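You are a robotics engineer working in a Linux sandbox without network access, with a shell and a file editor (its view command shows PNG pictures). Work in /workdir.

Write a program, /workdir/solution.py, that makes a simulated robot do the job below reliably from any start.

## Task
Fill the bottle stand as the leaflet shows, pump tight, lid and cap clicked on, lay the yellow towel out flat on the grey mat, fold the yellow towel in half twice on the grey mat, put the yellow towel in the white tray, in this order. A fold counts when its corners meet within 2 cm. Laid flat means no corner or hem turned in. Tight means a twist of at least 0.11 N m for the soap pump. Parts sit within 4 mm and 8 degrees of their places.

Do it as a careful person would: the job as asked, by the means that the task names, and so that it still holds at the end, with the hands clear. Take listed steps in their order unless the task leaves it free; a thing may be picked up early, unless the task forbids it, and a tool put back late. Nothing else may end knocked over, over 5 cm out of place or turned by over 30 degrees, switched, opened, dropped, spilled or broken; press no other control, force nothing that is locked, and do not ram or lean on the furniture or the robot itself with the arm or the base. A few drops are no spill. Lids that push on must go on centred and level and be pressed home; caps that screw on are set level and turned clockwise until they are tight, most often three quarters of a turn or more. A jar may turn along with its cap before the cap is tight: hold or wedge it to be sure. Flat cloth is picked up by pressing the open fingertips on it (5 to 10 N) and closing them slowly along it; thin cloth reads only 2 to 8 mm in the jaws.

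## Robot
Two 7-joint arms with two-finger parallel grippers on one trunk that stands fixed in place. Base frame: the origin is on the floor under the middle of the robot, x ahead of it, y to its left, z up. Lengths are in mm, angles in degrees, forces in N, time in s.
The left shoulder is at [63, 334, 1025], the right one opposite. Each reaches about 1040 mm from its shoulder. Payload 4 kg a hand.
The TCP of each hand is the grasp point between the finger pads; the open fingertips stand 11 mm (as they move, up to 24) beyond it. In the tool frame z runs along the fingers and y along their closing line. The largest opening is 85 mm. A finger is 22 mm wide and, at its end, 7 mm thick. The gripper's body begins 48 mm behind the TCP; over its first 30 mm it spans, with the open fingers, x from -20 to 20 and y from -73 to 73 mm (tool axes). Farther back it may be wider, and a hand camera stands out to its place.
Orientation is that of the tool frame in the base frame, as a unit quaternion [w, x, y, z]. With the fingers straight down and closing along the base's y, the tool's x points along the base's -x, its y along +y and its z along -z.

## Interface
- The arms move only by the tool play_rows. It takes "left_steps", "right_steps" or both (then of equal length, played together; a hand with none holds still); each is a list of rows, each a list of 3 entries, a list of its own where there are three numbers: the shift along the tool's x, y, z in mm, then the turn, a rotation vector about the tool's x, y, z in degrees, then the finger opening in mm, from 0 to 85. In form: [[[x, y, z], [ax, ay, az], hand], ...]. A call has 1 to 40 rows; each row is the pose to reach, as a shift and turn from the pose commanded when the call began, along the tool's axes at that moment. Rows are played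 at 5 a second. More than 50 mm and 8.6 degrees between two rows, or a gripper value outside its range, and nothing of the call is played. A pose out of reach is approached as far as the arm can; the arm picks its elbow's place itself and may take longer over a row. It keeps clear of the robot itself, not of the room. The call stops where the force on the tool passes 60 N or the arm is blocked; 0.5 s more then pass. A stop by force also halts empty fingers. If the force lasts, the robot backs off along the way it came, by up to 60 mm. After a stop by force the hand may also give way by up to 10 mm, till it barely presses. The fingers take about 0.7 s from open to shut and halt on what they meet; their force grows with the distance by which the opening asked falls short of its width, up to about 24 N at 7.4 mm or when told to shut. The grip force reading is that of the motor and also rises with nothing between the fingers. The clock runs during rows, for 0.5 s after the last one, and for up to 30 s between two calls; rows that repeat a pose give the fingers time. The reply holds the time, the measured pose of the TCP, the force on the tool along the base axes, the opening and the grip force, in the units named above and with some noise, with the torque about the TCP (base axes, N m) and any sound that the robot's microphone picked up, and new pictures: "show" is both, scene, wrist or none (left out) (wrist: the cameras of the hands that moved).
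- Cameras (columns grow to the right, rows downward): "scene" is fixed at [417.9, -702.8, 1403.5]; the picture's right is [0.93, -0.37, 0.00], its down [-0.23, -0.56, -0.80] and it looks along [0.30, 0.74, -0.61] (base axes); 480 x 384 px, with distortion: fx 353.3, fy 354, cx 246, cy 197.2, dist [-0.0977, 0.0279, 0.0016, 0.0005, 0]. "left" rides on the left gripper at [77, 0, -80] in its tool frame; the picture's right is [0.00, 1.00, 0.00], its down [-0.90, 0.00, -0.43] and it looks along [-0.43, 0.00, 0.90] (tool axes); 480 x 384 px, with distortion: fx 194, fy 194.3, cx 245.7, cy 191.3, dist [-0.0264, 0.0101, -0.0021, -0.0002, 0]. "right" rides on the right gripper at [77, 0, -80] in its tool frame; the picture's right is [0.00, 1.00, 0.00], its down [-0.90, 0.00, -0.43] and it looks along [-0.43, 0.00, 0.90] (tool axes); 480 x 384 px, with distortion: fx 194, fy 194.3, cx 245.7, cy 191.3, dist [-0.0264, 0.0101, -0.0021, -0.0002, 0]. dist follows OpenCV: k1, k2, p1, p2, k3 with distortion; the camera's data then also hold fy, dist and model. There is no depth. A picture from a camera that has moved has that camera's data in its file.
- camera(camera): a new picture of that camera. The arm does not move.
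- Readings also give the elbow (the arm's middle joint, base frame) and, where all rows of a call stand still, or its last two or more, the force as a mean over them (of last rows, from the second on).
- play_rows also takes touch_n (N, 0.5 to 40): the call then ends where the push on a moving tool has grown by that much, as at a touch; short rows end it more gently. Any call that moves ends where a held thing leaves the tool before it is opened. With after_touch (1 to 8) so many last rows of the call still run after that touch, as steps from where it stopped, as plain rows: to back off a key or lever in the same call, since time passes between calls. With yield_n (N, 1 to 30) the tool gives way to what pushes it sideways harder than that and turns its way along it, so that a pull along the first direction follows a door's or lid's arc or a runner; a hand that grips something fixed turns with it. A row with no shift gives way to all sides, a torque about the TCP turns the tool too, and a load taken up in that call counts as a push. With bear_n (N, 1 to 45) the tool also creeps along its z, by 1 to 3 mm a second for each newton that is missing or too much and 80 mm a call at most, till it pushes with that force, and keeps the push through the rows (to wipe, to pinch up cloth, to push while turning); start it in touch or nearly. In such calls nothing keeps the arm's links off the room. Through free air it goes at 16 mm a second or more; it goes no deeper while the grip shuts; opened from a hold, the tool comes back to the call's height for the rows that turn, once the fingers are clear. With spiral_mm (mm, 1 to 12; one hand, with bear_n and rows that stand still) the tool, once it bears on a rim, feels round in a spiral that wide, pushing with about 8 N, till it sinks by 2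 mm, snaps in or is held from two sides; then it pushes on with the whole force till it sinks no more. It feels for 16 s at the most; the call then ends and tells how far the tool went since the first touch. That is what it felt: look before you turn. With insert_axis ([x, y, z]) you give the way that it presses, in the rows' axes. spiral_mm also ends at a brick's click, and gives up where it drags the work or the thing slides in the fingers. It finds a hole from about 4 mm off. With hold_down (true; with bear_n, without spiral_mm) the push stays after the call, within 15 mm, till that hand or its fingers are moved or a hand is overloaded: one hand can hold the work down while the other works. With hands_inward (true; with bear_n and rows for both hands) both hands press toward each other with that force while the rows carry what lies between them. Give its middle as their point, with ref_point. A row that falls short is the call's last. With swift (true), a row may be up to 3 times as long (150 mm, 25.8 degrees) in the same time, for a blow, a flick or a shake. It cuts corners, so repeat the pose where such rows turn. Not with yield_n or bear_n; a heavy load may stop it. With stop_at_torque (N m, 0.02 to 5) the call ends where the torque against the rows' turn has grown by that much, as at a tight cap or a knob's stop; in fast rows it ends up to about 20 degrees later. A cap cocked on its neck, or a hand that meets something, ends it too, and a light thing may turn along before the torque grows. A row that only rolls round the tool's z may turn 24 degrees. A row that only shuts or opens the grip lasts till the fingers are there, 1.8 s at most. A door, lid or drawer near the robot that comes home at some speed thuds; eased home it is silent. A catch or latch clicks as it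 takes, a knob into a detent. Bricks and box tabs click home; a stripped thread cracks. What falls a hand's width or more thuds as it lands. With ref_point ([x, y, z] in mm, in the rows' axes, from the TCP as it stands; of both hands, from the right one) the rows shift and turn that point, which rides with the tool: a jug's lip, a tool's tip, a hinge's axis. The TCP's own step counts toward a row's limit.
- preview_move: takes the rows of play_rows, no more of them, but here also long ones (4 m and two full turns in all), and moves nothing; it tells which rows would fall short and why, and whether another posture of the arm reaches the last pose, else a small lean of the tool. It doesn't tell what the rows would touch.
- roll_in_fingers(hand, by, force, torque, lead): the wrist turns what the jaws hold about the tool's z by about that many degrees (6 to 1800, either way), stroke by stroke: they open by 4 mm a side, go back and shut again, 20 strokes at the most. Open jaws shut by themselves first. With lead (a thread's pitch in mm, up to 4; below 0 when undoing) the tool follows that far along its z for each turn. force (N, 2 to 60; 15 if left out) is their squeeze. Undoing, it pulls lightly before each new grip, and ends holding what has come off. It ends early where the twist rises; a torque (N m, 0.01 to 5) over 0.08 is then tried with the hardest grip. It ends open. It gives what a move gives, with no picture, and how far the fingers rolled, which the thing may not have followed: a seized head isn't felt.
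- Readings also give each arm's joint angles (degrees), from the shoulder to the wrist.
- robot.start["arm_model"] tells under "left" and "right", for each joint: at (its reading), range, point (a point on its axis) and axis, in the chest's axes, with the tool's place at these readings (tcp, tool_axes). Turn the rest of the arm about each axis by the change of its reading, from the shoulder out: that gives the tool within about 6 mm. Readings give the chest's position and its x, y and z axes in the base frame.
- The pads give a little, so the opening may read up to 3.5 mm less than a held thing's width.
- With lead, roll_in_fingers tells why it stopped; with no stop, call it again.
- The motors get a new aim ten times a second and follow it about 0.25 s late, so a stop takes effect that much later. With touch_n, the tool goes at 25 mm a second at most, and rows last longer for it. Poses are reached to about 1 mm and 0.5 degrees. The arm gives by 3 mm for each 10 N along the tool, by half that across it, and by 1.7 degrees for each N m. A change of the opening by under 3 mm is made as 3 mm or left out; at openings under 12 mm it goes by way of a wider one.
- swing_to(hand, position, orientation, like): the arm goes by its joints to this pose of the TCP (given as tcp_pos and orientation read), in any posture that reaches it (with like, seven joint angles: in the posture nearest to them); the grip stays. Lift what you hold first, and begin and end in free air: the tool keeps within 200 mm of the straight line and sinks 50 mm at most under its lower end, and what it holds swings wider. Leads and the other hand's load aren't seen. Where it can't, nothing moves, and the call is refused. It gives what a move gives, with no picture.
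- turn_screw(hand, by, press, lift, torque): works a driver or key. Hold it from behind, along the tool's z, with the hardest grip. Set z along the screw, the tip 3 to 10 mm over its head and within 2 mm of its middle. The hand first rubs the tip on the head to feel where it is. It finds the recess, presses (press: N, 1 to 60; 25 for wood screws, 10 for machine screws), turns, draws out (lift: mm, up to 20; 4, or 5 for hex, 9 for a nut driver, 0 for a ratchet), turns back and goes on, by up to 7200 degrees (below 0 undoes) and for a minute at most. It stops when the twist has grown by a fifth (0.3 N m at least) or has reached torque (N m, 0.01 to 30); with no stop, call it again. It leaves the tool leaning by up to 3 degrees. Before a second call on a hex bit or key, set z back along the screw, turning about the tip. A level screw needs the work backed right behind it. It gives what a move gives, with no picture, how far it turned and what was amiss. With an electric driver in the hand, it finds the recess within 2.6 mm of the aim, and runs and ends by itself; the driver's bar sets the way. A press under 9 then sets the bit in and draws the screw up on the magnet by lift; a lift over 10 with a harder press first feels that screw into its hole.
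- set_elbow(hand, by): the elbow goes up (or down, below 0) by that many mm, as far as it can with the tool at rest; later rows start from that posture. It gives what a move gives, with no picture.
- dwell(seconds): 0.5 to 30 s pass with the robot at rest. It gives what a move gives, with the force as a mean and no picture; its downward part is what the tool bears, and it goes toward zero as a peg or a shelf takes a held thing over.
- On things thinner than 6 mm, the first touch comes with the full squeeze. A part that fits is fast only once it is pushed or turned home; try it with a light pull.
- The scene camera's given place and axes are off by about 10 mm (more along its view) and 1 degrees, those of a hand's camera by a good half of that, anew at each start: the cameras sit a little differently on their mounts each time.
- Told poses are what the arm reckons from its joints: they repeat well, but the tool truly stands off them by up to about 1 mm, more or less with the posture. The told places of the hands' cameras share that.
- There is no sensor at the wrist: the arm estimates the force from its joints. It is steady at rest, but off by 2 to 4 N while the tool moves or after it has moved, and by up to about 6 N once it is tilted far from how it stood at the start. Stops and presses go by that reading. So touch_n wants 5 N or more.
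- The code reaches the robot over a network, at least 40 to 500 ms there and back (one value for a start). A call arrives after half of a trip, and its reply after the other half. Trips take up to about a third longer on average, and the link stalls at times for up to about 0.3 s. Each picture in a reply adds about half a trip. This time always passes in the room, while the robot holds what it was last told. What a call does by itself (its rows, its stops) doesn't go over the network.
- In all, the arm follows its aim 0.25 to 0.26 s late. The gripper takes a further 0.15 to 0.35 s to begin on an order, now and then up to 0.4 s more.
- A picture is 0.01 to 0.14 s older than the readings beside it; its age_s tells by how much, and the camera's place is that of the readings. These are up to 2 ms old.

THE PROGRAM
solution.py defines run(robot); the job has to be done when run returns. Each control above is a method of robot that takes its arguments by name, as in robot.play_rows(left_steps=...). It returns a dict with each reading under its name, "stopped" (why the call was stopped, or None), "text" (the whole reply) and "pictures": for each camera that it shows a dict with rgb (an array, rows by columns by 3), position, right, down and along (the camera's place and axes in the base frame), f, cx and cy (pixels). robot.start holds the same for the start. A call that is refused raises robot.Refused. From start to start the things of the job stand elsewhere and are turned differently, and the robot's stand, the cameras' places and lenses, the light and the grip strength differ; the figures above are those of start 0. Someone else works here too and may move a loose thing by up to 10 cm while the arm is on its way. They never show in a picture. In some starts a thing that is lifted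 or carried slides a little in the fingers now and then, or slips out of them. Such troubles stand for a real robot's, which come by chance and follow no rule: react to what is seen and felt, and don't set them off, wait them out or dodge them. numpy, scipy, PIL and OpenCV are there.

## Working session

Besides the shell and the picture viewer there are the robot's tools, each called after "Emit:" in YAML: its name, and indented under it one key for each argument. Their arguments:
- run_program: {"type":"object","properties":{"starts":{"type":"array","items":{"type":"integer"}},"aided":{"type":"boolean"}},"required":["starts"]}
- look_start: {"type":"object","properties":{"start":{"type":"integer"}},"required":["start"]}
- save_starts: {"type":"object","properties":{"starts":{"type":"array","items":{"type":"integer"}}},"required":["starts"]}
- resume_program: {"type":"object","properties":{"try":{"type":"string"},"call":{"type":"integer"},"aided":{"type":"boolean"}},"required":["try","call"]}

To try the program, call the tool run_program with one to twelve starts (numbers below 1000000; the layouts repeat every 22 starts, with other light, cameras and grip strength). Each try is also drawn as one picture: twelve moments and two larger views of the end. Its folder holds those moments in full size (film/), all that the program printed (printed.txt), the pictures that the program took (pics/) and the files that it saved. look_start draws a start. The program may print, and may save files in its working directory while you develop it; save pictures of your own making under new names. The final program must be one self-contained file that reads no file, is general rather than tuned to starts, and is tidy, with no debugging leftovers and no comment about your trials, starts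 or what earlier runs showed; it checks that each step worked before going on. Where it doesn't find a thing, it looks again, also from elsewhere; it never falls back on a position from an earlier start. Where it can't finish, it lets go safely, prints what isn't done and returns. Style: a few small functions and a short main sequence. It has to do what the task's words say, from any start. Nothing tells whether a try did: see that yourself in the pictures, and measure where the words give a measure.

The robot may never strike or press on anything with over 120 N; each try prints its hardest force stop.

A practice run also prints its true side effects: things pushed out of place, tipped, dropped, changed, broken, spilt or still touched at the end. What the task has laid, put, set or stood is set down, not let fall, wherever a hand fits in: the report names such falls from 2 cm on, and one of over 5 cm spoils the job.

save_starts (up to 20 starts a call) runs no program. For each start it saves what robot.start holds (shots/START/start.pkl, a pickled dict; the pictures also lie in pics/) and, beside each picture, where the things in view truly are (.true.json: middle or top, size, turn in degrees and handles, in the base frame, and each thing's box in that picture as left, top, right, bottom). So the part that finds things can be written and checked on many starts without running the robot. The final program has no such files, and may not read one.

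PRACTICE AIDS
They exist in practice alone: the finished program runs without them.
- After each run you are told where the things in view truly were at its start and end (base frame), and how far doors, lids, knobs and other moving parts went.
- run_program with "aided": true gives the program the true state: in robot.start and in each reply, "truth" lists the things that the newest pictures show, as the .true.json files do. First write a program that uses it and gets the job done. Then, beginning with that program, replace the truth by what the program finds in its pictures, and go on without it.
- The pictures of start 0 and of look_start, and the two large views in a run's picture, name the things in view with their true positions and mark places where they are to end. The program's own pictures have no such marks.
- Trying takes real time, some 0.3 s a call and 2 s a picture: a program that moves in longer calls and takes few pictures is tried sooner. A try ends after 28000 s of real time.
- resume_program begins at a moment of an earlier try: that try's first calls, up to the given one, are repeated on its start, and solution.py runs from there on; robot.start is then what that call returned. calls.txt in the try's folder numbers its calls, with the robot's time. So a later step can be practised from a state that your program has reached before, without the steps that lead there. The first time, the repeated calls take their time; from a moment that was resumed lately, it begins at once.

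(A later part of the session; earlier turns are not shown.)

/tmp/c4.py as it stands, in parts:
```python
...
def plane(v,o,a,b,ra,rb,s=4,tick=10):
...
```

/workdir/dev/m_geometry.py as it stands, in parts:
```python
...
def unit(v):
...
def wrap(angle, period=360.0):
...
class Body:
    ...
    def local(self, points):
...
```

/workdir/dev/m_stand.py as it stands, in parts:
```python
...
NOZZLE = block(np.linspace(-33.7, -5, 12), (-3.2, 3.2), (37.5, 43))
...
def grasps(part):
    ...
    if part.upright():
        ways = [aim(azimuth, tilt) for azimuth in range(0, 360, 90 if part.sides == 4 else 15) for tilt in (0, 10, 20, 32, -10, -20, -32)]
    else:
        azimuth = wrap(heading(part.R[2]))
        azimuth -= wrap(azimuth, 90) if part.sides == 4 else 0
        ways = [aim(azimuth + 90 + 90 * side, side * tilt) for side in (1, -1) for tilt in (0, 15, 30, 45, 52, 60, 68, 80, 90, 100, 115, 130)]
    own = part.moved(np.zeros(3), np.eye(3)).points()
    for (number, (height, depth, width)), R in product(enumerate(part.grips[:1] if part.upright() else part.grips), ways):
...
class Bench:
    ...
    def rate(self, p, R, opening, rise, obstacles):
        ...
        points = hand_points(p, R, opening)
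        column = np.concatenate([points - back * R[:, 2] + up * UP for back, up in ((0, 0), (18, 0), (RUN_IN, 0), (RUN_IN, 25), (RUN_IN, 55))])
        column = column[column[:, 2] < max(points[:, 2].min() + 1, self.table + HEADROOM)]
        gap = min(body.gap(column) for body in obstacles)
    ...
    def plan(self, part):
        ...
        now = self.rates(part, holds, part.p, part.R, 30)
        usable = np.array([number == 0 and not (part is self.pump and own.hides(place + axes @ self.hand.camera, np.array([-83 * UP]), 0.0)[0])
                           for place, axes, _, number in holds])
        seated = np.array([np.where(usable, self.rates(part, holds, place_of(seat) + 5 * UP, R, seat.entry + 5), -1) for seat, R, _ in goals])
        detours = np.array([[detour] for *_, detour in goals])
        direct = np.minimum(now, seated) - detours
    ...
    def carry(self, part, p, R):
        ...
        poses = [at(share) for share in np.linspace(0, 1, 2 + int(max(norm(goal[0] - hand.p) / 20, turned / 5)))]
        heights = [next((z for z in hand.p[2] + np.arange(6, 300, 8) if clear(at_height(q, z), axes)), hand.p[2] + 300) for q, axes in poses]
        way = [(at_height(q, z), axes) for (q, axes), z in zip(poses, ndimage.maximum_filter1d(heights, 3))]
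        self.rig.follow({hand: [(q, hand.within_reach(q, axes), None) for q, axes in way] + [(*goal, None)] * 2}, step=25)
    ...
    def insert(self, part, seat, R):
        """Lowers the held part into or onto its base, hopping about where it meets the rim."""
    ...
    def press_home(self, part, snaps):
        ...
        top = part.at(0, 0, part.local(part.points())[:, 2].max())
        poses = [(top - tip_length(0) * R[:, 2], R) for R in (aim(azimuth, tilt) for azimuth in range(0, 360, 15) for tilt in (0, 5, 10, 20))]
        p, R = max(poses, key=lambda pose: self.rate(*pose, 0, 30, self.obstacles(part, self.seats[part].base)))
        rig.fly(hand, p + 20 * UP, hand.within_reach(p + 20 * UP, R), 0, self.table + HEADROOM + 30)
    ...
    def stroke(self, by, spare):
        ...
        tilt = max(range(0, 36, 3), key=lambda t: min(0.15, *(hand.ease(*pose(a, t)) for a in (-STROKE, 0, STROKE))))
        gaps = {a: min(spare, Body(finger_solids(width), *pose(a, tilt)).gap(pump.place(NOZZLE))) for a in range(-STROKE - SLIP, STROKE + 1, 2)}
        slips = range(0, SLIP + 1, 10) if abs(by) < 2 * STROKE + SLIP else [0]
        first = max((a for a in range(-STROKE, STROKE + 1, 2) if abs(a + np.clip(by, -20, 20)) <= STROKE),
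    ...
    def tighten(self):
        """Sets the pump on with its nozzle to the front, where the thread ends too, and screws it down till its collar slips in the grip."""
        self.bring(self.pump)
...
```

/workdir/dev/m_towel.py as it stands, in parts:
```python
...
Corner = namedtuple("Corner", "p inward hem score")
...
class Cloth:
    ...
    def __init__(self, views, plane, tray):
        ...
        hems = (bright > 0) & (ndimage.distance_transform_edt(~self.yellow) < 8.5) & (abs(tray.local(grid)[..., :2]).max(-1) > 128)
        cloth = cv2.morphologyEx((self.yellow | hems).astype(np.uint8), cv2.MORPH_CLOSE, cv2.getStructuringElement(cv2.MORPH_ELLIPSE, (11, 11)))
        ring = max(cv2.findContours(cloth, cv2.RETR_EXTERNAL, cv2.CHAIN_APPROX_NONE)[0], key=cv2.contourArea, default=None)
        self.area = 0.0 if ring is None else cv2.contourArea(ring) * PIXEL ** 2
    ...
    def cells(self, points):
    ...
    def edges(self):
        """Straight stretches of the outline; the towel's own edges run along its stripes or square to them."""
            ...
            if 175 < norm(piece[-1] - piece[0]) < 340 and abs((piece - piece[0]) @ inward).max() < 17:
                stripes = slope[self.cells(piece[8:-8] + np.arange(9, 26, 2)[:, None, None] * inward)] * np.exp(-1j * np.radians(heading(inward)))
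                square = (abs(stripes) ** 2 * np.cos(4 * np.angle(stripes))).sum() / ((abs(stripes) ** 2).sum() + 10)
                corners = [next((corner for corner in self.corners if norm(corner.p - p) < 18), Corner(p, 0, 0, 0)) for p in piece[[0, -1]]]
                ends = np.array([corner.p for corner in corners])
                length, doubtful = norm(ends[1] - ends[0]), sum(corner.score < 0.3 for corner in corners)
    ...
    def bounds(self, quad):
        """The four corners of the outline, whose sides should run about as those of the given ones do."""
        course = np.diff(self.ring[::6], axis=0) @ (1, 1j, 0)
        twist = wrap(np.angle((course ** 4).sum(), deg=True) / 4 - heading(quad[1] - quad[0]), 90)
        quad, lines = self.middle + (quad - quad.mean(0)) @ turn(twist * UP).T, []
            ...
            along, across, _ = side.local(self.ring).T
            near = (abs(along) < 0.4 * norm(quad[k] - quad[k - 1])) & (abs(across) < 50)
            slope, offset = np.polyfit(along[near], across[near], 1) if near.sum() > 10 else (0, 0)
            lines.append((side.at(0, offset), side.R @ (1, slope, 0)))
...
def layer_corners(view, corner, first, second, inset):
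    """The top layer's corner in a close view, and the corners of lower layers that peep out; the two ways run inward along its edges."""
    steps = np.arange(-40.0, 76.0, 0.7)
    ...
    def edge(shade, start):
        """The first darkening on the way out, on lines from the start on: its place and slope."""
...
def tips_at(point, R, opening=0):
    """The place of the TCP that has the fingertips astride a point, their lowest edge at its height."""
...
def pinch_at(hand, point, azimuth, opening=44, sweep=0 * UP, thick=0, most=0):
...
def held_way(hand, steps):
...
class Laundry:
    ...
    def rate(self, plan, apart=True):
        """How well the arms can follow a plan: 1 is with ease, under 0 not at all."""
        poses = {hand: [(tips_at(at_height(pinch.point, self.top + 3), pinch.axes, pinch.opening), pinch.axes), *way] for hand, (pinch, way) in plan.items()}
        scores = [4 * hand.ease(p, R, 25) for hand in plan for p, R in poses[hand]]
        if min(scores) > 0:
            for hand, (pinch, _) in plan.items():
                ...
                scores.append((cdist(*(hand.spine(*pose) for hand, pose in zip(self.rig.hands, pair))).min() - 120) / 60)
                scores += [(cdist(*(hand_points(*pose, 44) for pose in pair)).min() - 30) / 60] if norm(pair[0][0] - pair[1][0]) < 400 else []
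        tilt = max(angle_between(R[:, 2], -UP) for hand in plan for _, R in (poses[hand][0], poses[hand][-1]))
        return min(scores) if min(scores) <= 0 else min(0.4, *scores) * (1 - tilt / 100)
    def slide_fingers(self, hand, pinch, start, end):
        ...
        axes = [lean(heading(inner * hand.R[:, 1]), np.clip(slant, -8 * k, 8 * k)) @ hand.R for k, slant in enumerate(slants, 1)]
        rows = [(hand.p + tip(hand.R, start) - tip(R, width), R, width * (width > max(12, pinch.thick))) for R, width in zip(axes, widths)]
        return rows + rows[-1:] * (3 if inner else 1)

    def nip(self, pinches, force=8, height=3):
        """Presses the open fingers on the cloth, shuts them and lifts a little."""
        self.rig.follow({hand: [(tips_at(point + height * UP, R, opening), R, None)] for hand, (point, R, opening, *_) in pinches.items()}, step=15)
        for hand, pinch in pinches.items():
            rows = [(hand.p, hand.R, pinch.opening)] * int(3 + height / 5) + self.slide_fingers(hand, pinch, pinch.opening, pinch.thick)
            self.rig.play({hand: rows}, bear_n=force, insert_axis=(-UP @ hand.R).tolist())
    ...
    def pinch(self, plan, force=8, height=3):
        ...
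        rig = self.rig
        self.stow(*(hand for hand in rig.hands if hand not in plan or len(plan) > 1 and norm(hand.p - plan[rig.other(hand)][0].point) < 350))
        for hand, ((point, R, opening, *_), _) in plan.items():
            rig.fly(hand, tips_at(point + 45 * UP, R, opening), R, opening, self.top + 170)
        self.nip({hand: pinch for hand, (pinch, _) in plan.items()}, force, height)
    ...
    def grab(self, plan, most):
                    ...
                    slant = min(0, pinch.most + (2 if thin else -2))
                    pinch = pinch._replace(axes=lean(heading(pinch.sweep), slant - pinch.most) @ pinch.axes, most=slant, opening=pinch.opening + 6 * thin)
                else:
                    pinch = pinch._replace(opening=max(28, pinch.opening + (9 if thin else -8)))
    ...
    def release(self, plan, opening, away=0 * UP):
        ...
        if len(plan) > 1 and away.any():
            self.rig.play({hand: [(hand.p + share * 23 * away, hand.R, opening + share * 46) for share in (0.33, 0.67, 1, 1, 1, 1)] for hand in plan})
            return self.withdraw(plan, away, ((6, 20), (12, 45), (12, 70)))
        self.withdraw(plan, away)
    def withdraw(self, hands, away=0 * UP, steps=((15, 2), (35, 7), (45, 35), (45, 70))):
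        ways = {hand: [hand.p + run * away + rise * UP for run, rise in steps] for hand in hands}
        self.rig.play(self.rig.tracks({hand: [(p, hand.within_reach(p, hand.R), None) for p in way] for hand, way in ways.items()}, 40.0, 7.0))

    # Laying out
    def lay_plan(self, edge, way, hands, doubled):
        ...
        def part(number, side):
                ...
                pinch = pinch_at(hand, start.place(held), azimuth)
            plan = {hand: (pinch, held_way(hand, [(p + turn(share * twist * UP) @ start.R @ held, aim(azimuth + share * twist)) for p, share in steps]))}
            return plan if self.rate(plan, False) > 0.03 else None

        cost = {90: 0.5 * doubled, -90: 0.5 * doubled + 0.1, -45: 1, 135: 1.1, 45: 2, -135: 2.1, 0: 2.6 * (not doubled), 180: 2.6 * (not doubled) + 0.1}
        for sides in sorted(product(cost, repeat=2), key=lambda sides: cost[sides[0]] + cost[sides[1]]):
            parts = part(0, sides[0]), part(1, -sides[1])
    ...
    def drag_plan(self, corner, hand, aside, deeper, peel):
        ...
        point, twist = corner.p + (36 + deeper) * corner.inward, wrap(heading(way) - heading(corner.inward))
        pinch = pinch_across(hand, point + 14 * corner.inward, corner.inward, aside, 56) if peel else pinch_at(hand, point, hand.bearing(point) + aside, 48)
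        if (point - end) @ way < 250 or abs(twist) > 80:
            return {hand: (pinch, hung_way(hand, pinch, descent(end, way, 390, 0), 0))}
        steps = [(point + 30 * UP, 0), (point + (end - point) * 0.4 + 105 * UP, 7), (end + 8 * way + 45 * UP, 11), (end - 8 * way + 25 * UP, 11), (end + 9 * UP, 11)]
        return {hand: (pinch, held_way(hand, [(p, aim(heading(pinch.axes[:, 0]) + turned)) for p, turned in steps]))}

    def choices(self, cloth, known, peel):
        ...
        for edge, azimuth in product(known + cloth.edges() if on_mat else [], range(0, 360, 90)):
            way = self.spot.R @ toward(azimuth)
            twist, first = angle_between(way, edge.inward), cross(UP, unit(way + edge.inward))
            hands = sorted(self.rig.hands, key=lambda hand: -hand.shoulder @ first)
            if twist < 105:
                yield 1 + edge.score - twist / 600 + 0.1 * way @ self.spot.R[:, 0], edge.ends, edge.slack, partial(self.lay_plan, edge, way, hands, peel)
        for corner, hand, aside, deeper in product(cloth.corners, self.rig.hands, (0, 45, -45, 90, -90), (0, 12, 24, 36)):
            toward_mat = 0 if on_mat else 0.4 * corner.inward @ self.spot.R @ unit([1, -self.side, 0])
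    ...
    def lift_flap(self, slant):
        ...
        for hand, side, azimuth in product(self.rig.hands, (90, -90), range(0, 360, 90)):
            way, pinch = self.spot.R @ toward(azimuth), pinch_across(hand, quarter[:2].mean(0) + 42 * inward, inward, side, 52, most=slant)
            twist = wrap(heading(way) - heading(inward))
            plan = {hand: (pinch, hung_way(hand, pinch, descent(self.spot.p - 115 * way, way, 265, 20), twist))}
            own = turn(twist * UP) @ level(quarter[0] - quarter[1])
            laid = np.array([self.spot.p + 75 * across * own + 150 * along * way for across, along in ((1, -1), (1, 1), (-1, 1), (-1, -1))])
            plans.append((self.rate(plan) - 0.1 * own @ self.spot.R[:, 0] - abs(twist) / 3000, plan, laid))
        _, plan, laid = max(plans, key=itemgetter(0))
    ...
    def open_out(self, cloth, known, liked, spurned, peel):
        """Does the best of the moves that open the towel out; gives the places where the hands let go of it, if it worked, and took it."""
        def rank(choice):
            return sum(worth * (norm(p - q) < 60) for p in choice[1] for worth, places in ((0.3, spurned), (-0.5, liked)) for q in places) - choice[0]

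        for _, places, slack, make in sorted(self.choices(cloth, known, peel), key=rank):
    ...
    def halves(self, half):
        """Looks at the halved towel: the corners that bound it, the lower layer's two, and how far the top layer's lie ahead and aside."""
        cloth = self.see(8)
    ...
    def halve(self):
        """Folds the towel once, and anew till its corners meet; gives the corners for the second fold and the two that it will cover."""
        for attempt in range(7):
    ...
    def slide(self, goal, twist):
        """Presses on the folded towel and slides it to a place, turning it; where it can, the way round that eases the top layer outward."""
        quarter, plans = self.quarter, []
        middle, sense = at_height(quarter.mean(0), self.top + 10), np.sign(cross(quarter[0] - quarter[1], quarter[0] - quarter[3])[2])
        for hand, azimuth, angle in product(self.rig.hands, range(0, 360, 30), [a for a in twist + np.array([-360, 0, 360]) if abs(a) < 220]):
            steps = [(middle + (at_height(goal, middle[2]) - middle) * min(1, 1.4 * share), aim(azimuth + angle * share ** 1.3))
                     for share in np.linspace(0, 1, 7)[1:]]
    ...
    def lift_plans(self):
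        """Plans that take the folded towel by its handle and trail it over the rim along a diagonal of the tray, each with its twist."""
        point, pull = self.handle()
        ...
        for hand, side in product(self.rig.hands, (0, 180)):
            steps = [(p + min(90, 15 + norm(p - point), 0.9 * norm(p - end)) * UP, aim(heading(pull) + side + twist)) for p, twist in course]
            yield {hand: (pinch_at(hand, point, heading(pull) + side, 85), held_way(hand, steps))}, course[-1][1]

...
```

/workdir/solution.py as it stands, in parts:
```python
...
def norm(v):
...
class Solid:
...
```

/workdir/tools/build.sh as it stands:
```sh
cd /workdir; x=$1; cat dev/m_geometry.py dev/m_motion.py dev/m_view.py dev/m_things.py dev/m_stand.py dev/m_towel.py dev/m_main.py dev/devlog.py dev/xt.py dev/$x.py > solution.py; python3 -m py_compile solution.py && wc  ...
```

```bash
cd /workdir; python3 - <<'E'
def sub(f,a,b,n=1):
    s=open(f).read(); assert s.count(a)==1,(f,a,s.count(a)); open(f,'w').write(s.replace(a,b))
s='dev/m_stand.py'; t='dev/m_towel.py'
sub(s,'"""Sets the pump on with its nozzle to the front, where the thread ends too, and screws it down till its collar slips in the grip."""',
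 '"""Sets the pump on with its nozzle to the front, where the thread ends too, and screws it down till its collar slips."""')
sub(t,'"""Presses on the folded towel and slides it to a place, turning it; where it can, the way round that eases the top layer outward."""',
 '"""Presses on the folded towel and slides it to a place, turning it, if it can, so as to ease the top layer outward."""')
sub(t,'"""The top layer\'s corner in a close view, and the corners of lower layers that peep out; the two ways run inward along its edges."""',
 '"""The top layer\'s corner in a close view, and those of lower layers that peep out; the two ways run inward along its edges."""')
sub(t,'"""Does the best of the moves that open the towel out; gives the places where the hands let go of it, if it worked, and took it."""',
 '"""Does the best of the moves that open the towel out; gives where the hands let go of it, if it worked, and took it."""')
sub(t,'"""Looks at the halved towel: the corners that bound it, the lower layer\'s two, and how far the top layer\'s lie ahead and aside."""',
 '"""The corners that bound the halved towel, the lower layer\'s two, and how far the top layer\'s lie ahead and aside."""')
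sub(t,'"""Folds the towel once, and anew till its corners meet; gives the corners for the second fold and the two that it will cover."""',
 '"""Folds the towel once, anew till its corners meet; gives the corners for the second fold and the two that it will cover."""')
sub(t,'"""Plans that take the folded towel by its handle and trail it over the rim along a diagonal of the tray, each with its twist."""',
 '"""Plans that trail the folded towel by its handle over the rim, along a diagonal of the tray, each with its twist."""')
sub(t,'''        pinch = pinch_across(hand, point + 14 * corner.inward, corner.inward, aside, 56) if peel else pinch_at(hand, point, hand.bearing(point) + aside, 48)
''','''        if peel:
            pinch = pinch_across(hand, point + 14 * corner.inward, corner.inward, aside, 56)
        else:
            pinch = pinch_at(hand, point, hand.bearing(point) + aside, 48)
''')
sub(t,'''                yield 1 + edge.score - twist / 600 + 0.1 * way @ self.spot.R[:, 0], edge.ends, edge.slack, partial(self.lay_plan, edge, way, hands, peel)
''','''                worth = 1 + edge.score - twist / 600 + 0.1 * way @ self.spot.R[:, 0]
                yield worth, edge.ends, edge.slack, partial(self.lay_plan, edge, way, hands, peel)
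''')
sub(t,'''                scores += [(cdist(*(hand_points(*pose, 44) for pose in pair)).min() - 30) / 60] if norm(pair[0][0] - pair[1][0]) < 400 else []
''','''                if norm(pair[0][0] - pair[1][0]) < 400:
                    scores.append((cdist(*(hand_points(*pose, 44) for pose in pair)).min() - 30) / 60)
''')
sub(t,'''            way, pinch = self.spot.R @ toward(azimuth), pinch_across(hand, quarter[:2].mean(0) + 42 * inward, inward, side, 52, most=slant)
''','''            way = self.spot.R @ toward(azimuth)
            pinch = pinch_across(hand, quarter[:2].mean(0) + 42 * inward, inward, side, 52, most=slant)
''')
sub(t,'''                stripes = slope[self.cells(piece[8:-8] + np.arange(9, 26, 2)[:, None, None] * inward)] * np.exp(-1j * np.radians(heading(inward)))
''','''                band = piece[8:-8] + np.arange(9, 26, 2)[:, None, None] * inward
                stripes = slope[self.cells(band)] * np.exp(-1j * np.radians(heading(inward)))
''')
sub(t,'''        cloth = cv2.morphologyEx((self.yellow | hems).astype(np.uint8), cv2.MORPH_CLOSE, cv2.getStructuringElement(cv2.MORPH_ELLIPSE, (11, 11)))
''','''        disc = cv2.getStructuringElement(cv2.MORPH_ELLIPSE, (11, 11))
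        cloth = cv2.morphologyEx((self.yellow | hems).astype(np.uint8), cv2.MORPH_CLOSE, disc)
''')
sub(t,'''                    pinch = pinch._replace(axes=lean(heading(pinch.sweep), slant - pinch.most) @ pinch.axes, most=slant, opening=pinch.opening + 6 * thin)
''','''                    axes = lean(heading(pinch.sweep), slant - pinch.most) @ pinch.axes
                    pinch = pinch._replace(axes=axes, most=slant, opening=pinch.opening + 6 * thin)
''')
sub(t,'''            plan = {hand: (pinch, held_way(hand, [(p + turn(share * twist * UP) @ start.R @ held, aim(azimuth + share * twist)) for p, share in steps]))}
''','''            poses = [(p + turn(share * twist * UP) @ start.R @ held, aim(azimuth + share * twist)) for p, share in steps]
            plan = {hand: (pinch, held_way(hand, poses))}
''')
sub(t,'''            return sum(worth * (norm(p - q) < 60) for p in choice[1] for worth, places in ((0.3, spurned), (-0.5, liked)) for q in places) - choice[0]
''','''            marks = [(0.3, q) for q in spurned] + [(-0.5, q) for q in liked]
            return sum(cost for p in choice[1] for cost, q in marks if norm(p - q) < 60) - choice[0]
''')
sub(t,'''        self.rig.play(self.rig.tracks({hand: [(p, hand.within_reach(p, hand.R), None) for p in way] for hand, way in ways.items()}, 40.0, 7.0))
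''','''        ways = {hand: [(p, hand.within_reach(p, hand.R), None) for p in way] for hand, way in ways.items()}
        self.rig.play(self.rig.tracks(ways, 40.0, 7.0))
''')
sub(t,'''            self.rig.play({hand: [(hand.p + share * 23 * away, hand.R, opening + share * 46) for share in (0.33, 0.67, 1, 1, 1, 1)] for hand in plan})
''','''            shares = 0.33, 0.67, 1, 1, 1, 1
            self.rig.play({hand: [(hand.p + share * 23 * away, hand.R, opening + share * 46) for share in shares] for hand in plan})
''')
sub(t,'''        self.rig.follow({hand: [(tips_at(point + height * UP, R, opening), R, None)] for hand, (point, R, opening, *_) in pinches.items()}, step=15)
''','''        self.rig.follow({hand: [(tips_at(point + height * UP, R, opening), R, None)]
                         for hand, (point, R, opening, *_) in pinches.items()}, step=15)
''')
sub(t,'''        self.stow(*(hand for hand in rig.hands if hand not in plan or len(plan) > 1 and norm(hand.p - plan[rig.other(hand)][0].point) < 350))
''','''        self.stow(*(hand for hand in rig.hands
                    if hand not in plan or len(plan) > 1 and norm(hand.p - plan[rig.other(hand)][0].point) < 350))
''')
sub(t,'''pinch.axes), *way] for hand, (pinch, way) in plan.items()}
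''','''pinch.axes), *way]
                 for hand, (pinch, way) in plan.items()}
''')
sub(t,'''0.1, -45: 1, 135: 1.1, 45: 2, -135: 2.1, 0: 2.6''','''0.1, -45: 1, 135: 1.1, 45: 2, -135: 2.1,
                0: 2.6''')
sub(t,'''105 * UP, 7), (end + 8 * way''','''105 * UP, 7),
                 (end + 8 * way''')
sub(t,'''        for hand, azimuth, angle in product(self.rig.hands, range(0, 360, 30), [a for a in twist + np.array([-360, 0, 360]) if abs(a) < 220]):
''','''        angles = [angle for angle in twist + np.array([-360, 0, 360]) if abs(angle) < 220]
        for hand, azimuth, angle in product(self.rig.hands, range(0, 360, 30), angles):
''')
sub(t,'''aim(heading(pull) + side + twist)) for p, twist in course]''','''aim(heading(pull) + side + twist))
                     for p, twist in course]''')
sub(t,'''Corner(p, 0, 0, 0)) for p in piece[[0, -1]]]''','''Corner(p, 0, 0, 0))
                           for p in piece[[0, -1]]]''')
sub(t,'''max(12, pinch.thick))) for R, width in zip(axes, widths)]''','''max(12, pinch.thick)))
                for R, width in zip(axes, widths)]''')
sub(t,'''150 * along * way for across, along in''','''150 * along * way
                             for across, along in''')
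sub(s,'''side * tilt) for side in (1, -1) for tilt''','''side * tilt)
                for side in (1, -1) for tilt''')
sub(s,'''[aim(azimuth, tilt) for azimuth in range(0, 360, 90 if part.sides''','''[aim(azimuth, tilt)
                for azimuth in range(0, 360, 90 if part.sides''')
sub(s,'''up * UP for back, up in ((0, 0)''','''up * UP
                                 for back, up in ((0, 0)''')
sub(s,'''        usable = np.array([number == 0 and not (part is self.pump and own.hides(place + axes @ self.hand.camera, np.array([-83 * UP]), 0.0)[0])
''','''        tube_end = np.array([-83 * UP])
        usable = np.array([number == 0 and not (part is self.pump and own.hides(place + axes @ self.hand.camera, tube_end, 0.0)[0])
''')
sub(s,'''seat.entry + 5), -1) for seat, R, _ in goals])''','''seat.entry + 5), -1)
                           for seat, R, _ in goals])''')
sub(s,'''hand.p[2] + 300) for q, axes in poses]''','''hand.p[2] + 300)
                   for q, axes in poses]''')
sub(s,'''R[:, 2], R) for R in (aim(azimuth, tilt) for azimuth in range(0, 360, 15) for tilt in (0, 5, 10, 20))]''','''R[:, 2], R)
                 for R in (aim(azimuth, tilt) for azimuth in range(0, 360, 15) for tilt in (0, 5, 10, 20))]''')
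sub(s,'''.gap(pump.place(NOZZLE))) for a in''','''.gap(pump.place(NOZZLE)))
                for a in''')
E
python3 tools/final.py; awk 'length>138{print FILENAME": "FNR": "length": "$0}' solution.py; head -20 tools/ortho.py
```

```text
2023 lines, longest 138
import sys, glob, cv2, numpy as np
sys.path.insert(0, '/workdir/dev')
from lib import *
ns = load('geometry', 'motion', 'view', 'things', 'stand', 'towel'); ns['log'] = lambda *a: None
def V(f):
    d = pk(f); return view_of(ns, f, d['mount'], d['gain'])
def pair(run, n):
    fs = sorted(glob.glob(f'/workdir/runs/{run}/v/*.pkl'), key=lambda f: int(f.split('/')[-1].split('_')[0])); i = next(k for k, f in enumerate(fs) if int(f.split('/')[-1].split('_')[0]) == n)
    return [V(f) for f in fs[i - 1:i + 1]]
def towel(v): return next((t for t in v.truth or [] if t['name'] == 'yellow towel'), None)
def scene(run, z=747):
    st = int(run.split('start')[1]) % 22; T = shot(st)[1]; tr = T['white tray']; m = T['grey mat']; m = m.get('centre') or m['top']
    return ns['frame']((m[0], m[1], z), -45 if st in (18, 21) else 0), ns['frame']((tr.get('centre') or tr['top']), tr['yaw'])
def cloth_of(run, n, z=747):
    vs = pair(run, n); return ns['Cloth'](vs, *scene(run, z)), vs
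def ortho(run, n, size=250, pitch=1.25, z=747, text=''):
    cl, vs = cloth_of(run, n, z); t = towel(vs[1]) or towel(vs[0])
    c = cl.middle if cl.area > 3000 else np.array(t['centre'])
    F = ns['frame']((c[0], c[1], z), ns['heading'](cl.plane.R[:, 0])); g = F.grid(size, pitch)[::-1, ::-1]
    v = max(vs, key=lambda v: v.shows(cl.ring).sum())
```

```bash
cd /workdir; timeout 500 python3 tools/plantest.py 2>&1 | cut -c1-170 | awk 'NR<=22 || /Trace|Error|START|File/'
```

```text
START 0 [ 632. -280.  740.] -87.0
    PLAN fold 0.3360000000000001 -4.0927227925284315 [('left', 86, 0, 0, 8), ('right', -91, 0, 0, 16)]
    PLAN lay 0 0.30343014963306064 [[846.0, -76.0], [846.0, 236.0]] [('right', -179, True, [819.0, -39.0, 777.0]), ('left', -1, True, [822.0, 197.0, 777.0])]
    PLAN fold 0.336 -4.28419029192961 [('left', 86, 0, 0, 8), ('right', 89, 0, 0, 16)]
    PLAN fold 0.314878014540106 -89.72802840578703 [('left', 0, 8, 30, 21)]
   chir -1.0 [[132.0, -170.0], [-15.0, -166.0], [-15.0, -10.0], [132.0, -12.0]]
   C
    PLAN slide 0.336 left -60 16 117 -1.0 [12, 10, 10, 8, 8, 8]
    PLAN tray 0.384 right -128 4 1 [597.0, -319.0, 775.0]
    6.6 s [[-86.0, 67.0], [60.0, 88.0], [86.0, -66.0], [-59.0, -89.0]]
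    PLAN unfold 0 0.31200000000000006 ['right'] [[625.0, 233.0], [625.0, -67.0]]
    PLAN lay 0 0.3892 [[625.0, 233.0], [625.0, -67.0]] [('left', 0, True, [573.0, 190.0, 775.0]), ('right', 0, True, [573.0, -30.0, 775.0])]
START 18 [ 182. -719.  740.] -138.0
    PLAN fold -0.0012833556022108894 -136.34472438870236 [('left', -46, 12, 0, 29), ('right', -49, 0, 0, 0)]
    PLAN lay 0 0.27199999999999996 [[277.0, -504.0], [484.0, -711.0]] [('left', -90, False, [314.0, -489.0, 776.0]), ('right', 45, True, [476.0, -662.0, 775.0])]
    PLAN fold 0.038981067684910053 -135.7170000923898 [('left', -46, 12, 0, 31), ('right', -49, 0, 0, 0)]
    PLAN fold 0.3694714147053664 135.29034774863595 [('right', -135, 8, 30, 0)]
   chir -1.0 [[-167.0, -152.0], [-163.0, 5.0], [-17.0, 5.0], [-19.0, -151.0]]
   C
    PLAN slide 0.4 right 0 0 -160 -1.0 [0, 0, 0, 0, 0, 0]
    PLAN slide 0.4 right 0 0 -21 -1.0 [0, 0, 0, 0, 0, 0]
    PLAN tray 0.4 right -154 0 -21 [130.0, -716.0, 775.0]
START 21 [ 197. -708.  740.] -137.0
START 5 [ 626. -435.  740.] -91.0
START 3 [ 637. -268.  740.] -94.0
START 8 [ 637. -283.  740.] -88.0
START 13 [ 634. -249.  740.] -87.0
```

```bash
cd /workdir; ls runs | tail -14; sed -n 20,60p tools/ortho.py; cat dev/xt.py
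```

```text
036_start110
036_start115
037_start111
037_start112
037_start113
037_start114
037_start116
037_start117
037_start119
037_start121
037_start124
037_start128
037_start131
037_start137
    v = max(vs, key=lambda v: v.shows(cl.ring).sum())
    im = np.clip(v.colours(g), 0, 255).astype(np.uint8)[..., ::-1].copy()
    P = lambda p: tuple(int(x) for x in ((size - F.local(np.array(p, float))[[1, 0]]) / pitch))
    if t:
        for k, p in enumerate(t['own_corners']): cv2.circle(im, P(p), 2, (0, 0, 255), -1); cv2.putText(im, str(k), P(p), 0, 0.5, (0, 0, 255), 1)
    for k in cl.corners[:5] if size > 150 else []:
        if k.score > 0: cv2.circle(im, P(k.p), 6, (255, 100, 0), 1); cv2.putText(im, f'{k.score:.1f}', P(k.p - k.inward * 22 + F.R @ (-5, 12, 0)), 0, 0.4, (255, 255, 255), 1)
    if os.environ.get('E'):
        for e in sorted(cl.edges(), key=lambda e: -e.score)[:4]:
            cv2.line(im, P(e.ends[0]), P(e.ends[1]), (255, 0, 255), 1); cv2.putText(im, f'{e.score:.2f}', P(e.ends.mean(0) + e.inward * 20), 0, 0.45, (160, 0, 0), 1)
    cv2.putText(im, f"{run.split('start')[1]}:{n} o={t and t['lies_open']} a={cl.area / 292 / 312:.2f} {text}", (3, 12), 0, 0.45, (0, 255, 255), 1)
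    return im
def sheet(ims, cols, out):
    while len(ims) % cols: ims.append(np.zeros_like(ims[0]))
    cv2.imwrite(out, np.vstack([np.hstack(ims[r:r + cols]) for r in range(0, len(ims), cols)]))
if __name__ == '__main__':
    out, cols, size, pitch, run = sys.argv[1], int(sys.argv[2]), float(sys.argv[3]), float(sys.argv[4]), sys.argv[5]
    sheet([ortho(f'{run}_start{a.split(":")[0]}', int(a.split(':')[1]), size, pitch, float(os.environ.get('Z', 747))) for a in sys.argv[6:]], cols, out)

def tc(robot): return np.array(robot.T['yellow towel']['own_corners'])
D = dict(until=1e9, passes=0)
def aided(f):
    return lambda W, *a: f(W, W.rig.robot, *a) if W.rig.robot.truth else None
spread = lambda c: round(float(norm(c[:, None, :2] - c[None, :, :2]).max()))
def local(origin, x, y):
    F = frame(at_height(origin, 744), heading(x)); s = np.sign(F.R[:, 1] @ y)
    return lambda p: (F.local(np.asarray(p)) * (1, s, 1)).round().astype(int)
@aided
def report_seen(W, robot, cloth):
    c = tc(robot); log('SEEN', robot.n, robot.T['yellow towel']['lies_open'], f'{cloth.area / 292 / 312:.2f}', c[:, :2].astype(int).tolist(),
                       [(round(float(k.score), 2), int(norm(c[:, :2] - k.p[:2]).min())) for k in cloth.corners[:5]])
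    if W.rig.reply['time_s'] > D['until'] and (cloth.area > 0.62 * AREA or W.rig.reply['time_s'] > D['until'] + 150): raise TimeoutError
@aided
def report_before(W, robot, ahead): D['c0'], D['ahead'] = tc(robot), np.round(ahead, 1).tolist()
@aided
def report_half(W, robot, want, seen, ahead, aside):
    c0, c1 = D['c0'], tc(robot)
    L = local(want[:2].mean(0), want[0] + want[1] - want[2] - want[3], want[1] - want[0])
    l0 = L(c0); fix = sorted(np.argsort(l0[:, 0])[2:], key=lambda k: l0[k, 1]); mov = sorted(np.argsort(l0[:, 0])[:2], key=lambda k: l0[k, 1])
    D['order'] = [fix[1], mov[1], mov[0], fix[0]]
    log('F1', json.dumps(dict(n=robot.n, t=W.rig.reply['time_s'], v=D['v'], before=L(c0[fix + mov]).tolist(), after=L(c1[fix + mov]).tolist(), aim=D['ahead'], got=np.round([ahead, aside]).T.tolist(),
                              quad=seen.round(1).tolist(), pics=D['looks'][-2:])))
    D['last'] = None
@aided
def report_quarter(W, robot, points):
    q, c = W.quarter, tc(robot)[D['order']]
    L = local(c[0], q[0] + q[1] - q[2] - q[3], q[0] - q[1]); there = abs(W.tray.local(q.mean(0))[:2]).max() < 100
    tag = 'T' if there else 'S' if points is None else 'Q'
    log('F' + tag, json.dumps(dict(n=robot.n, t=W.rig.reply['time_s'], v=D['v'], after=L(c).tolist(), before=D['last'], spread=spread(c), got=points and L(points)[:, :2].tolist(), seen=points and spread(np.array(points)),
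                                   quad=q.round(1).tolist(), pics=D['looks'][-1:] if points else [], top=robot.T['yellow towel']['top_z'], off=W.tray.local(np.array(robot.T['yellow towel']['centre']))[:2].round().tolist())))
    D['last'] = L(c).tolist()
@aided
def report_tray(W, robot):
    k = robot.T.get('white tray'); log('TRAY', robot.n, W.tray.p, heading(W.tray.R[:, 0]), k and (k.get('centre'), k.get('yaw')))
def report_pass(W): D['passes'] += 1
D['looks'] = []; D['v'] = '-'
_close = Laundry.close_view
def close_view(self, hand, point):
    view = _close(self, hand, point); D['looks'].append(self.rig.robot.n); return view
Laundry.close_view = close_view
def towel_only(robot, rig):
    mat, views = get_ready(rig); B = Bench(rig, mat, views)
    try: Laundry(rig, mat, [B.stand]).do_towel(); log('DONE', rig.reply['time_s'])
    except Trouble as e: log('FAILED', e)
    clear_hands(rig)
def run(robot):
    robot = Spy(robot); rig = robot.rig = Rig(robot)
    try: job(robot, rig)
    except TimeoutError: log('TIME')
    except Exception: log(traceback.format_exc())
```

```bash
cd /workdir; cat > /tmp/bt.py <<'E'
import sys,json,re; sys.path.insert(0,'/workdir/tools')
from ortho import *
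for run in sorted(glob.glob('runs/037_start*')):
    run=run.split('/')[1]; last=None; out=[]
    for l in open(f'runs/{run}/log.txt'):
        if l.startswith('SEEN'): last=int(l.split()[1])
        m=re.match(r'F([1QST]) (\{.*)',l)
        if m and last:
            d=json.loads(m.group(2)); q=np.array(d['quad'])
            try:
                cl,_=cloth_of(run,last,744+(8 if m.group(1)=='1' else 14))
                c=q.mean(0); q2=c+(q-c)@ns['turn']([0,0,12]).T+(10,-8,0)
                b=cl.bounds(q2); out.append(f"{m.group(1)}{np.linalg.norm((b-q)[:,:2],axis=1).max():.0f}")
            except Exception as e: out.append('E'+type(e).__name__)
    print(run,' '.join(out))
E
timeout 500 python3 /tmp/bt.py
```

```text
037_start111 11 11 11 Q1 11 Q2
037_start112 12 Q1
037_start113 11 Q0 S1 T18
037_start114 11 12 11 Q1 S1 T1
037_start116 11 11 Q1 S3 T14 11
037_start117 11 11 Q2 11 Q1
037_start119 11 Q1 S11 T8 11 Q1 S11 T24
037_start121 11 Q1 11 Q1 S1 T15
037_start124 11 Q1 S2 T19 11
037_start128 
037_start131 10 11 Q1 S1 T20
037_start137 11 Q1 S1 T28 11 11 Q1 S1 T12
```

```bash
cd /workdir; cat > /tmp/bt2.py <<'E'
import sys,json,re; sys.path.insert(0,'/workdir/tools')
from ortho import *
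ims=[]
for run in sorted(glob.glob('runs/037_start*')):
    run=run.split('/')[1]; last=None
    for l in open(f'runs/{run}/log.txt'):
        if l.startswith('SEEN'): last=int(l.split()[1])
        m=re.match(r'F([T]) (\{.*)',l)
        if m and last:
            d=json.loads(m.group(2)); q=np.array(d['quad'])
            cl,vs=cloth_of(run,last,758)
            b=cl.bounds(q); size,pitch=150,1.0
            im=ortho(run,last,size,pitch,758)
            F = ns['frame']((cl.middle[0], cl.middle[1], 758), ns['heading'](cl.plane.R[:, 0]))
            P = lambda p: tuple(int(x) for x in ((size - F.local(np.array(p, float))[[1, 0]]) / pitch))
            for Q,col in ((q,(255,0,255)),(b,(255,0,0))):
                cv2.polylines(im,[np.array([P(p) for p in Q])],True,col,1)
            for p in cl.ring[::3]: cv2.circle(im,P(p),0,(0,0,0),-1)
            ims.append(im)
sheet(ims,5,'viz/bt2.png')
E
timeout 500 python3 /tmp/bt2.py
```

```text
(no output)
```

View /workdir/viz/bt2.png

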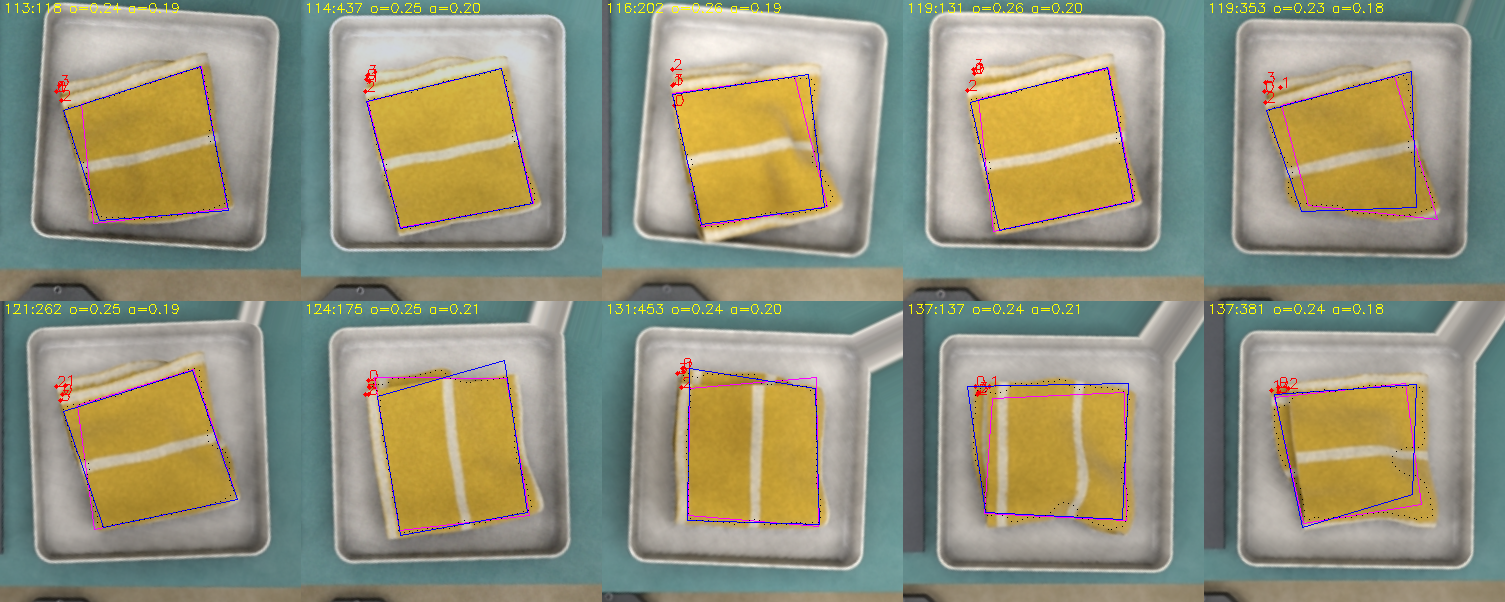

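```bash
cd /workdir; sed -i 's/size,pitch=150,1.0/size,pitch=120,0.5/; s/for p in cl.ring\[::3\]: cv2.circle(im,P(p),0,(0,0,0),-1)/for p in cl.ring: cv2.circle(im,P(p),1,(0,0,0),-1)/; s/^            ims.append(im)/            ims.append(im) if run[-3:] in ("124","131","137","119") else 0/; s/sheet(ims,5/sheet(ims,3/' /tmp/bt2.py; timeout 500 python3 /tmp/bt2.py
```

```text
(no output)
```

View /workdir/viz/bt2.png

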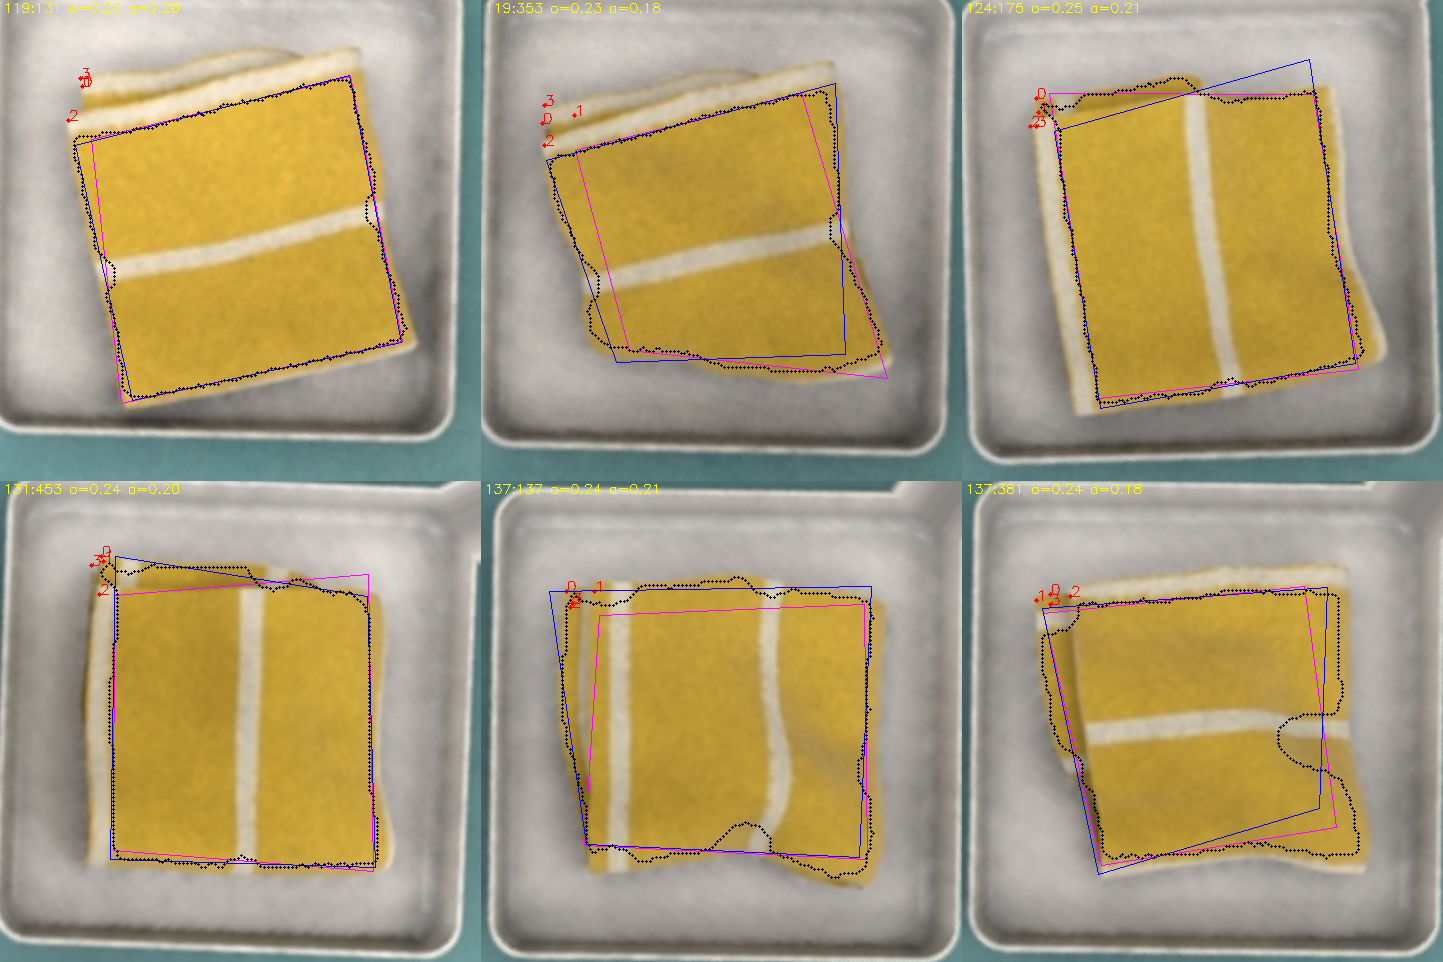

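```bash
cd /workdir; python3 - <<'E'
def sub(f,a,b,n=1):
    s=open(f).read(); assert s.count(a)==1,(f,a,s.count(a)); open(f,'w').write(s.replace(a,b))
t='dev/m_towel.py'
sub(t,'''        course = np.diff(self.ring[::6], axis=0) @ (1, 1j, 0)
        twist = wrap(np.angle((course ** 4).sum(), deg=True) / 4''','''        course = unit(np.roll(self.ring, -3, 0) - np.roll(self.ring, 3, 0))
        twist = wrap(np.angle(((course @ (1, 1j, 0)) ** 4).sum(), deg=True) / 4''')
sub(t,'''& (abs(across) < 50)
''','''& (abs(across) < 50) & (abs(course @ side.R[:, 0]) > 0.8)
''')
E
python3 /tmp/bt2.py; python3 /tmp/bt.py
```

```text
037_start111 11 11 11 Q1 11 Q1
037_start112 12 Q1
037_start113 11 Q0 S1 T18
037_start114 11 12 11 Q1 S1 T1
037_start116 12 11 Q1 S3 T14 11
037_start117 11 12 Q2 11 Q1
037_start119 11 Q1 S11 T9 11 Q1 S11 T16
037_start121 11 Q1 11 Q1 S1 T15
037_start124 11 Q1 S2 T5 11
037_start128 
037_start131 10 11 Q1 S1 T20
037_start137 11 Q1 S1 T28 11 11 Q1 S1 T13
```

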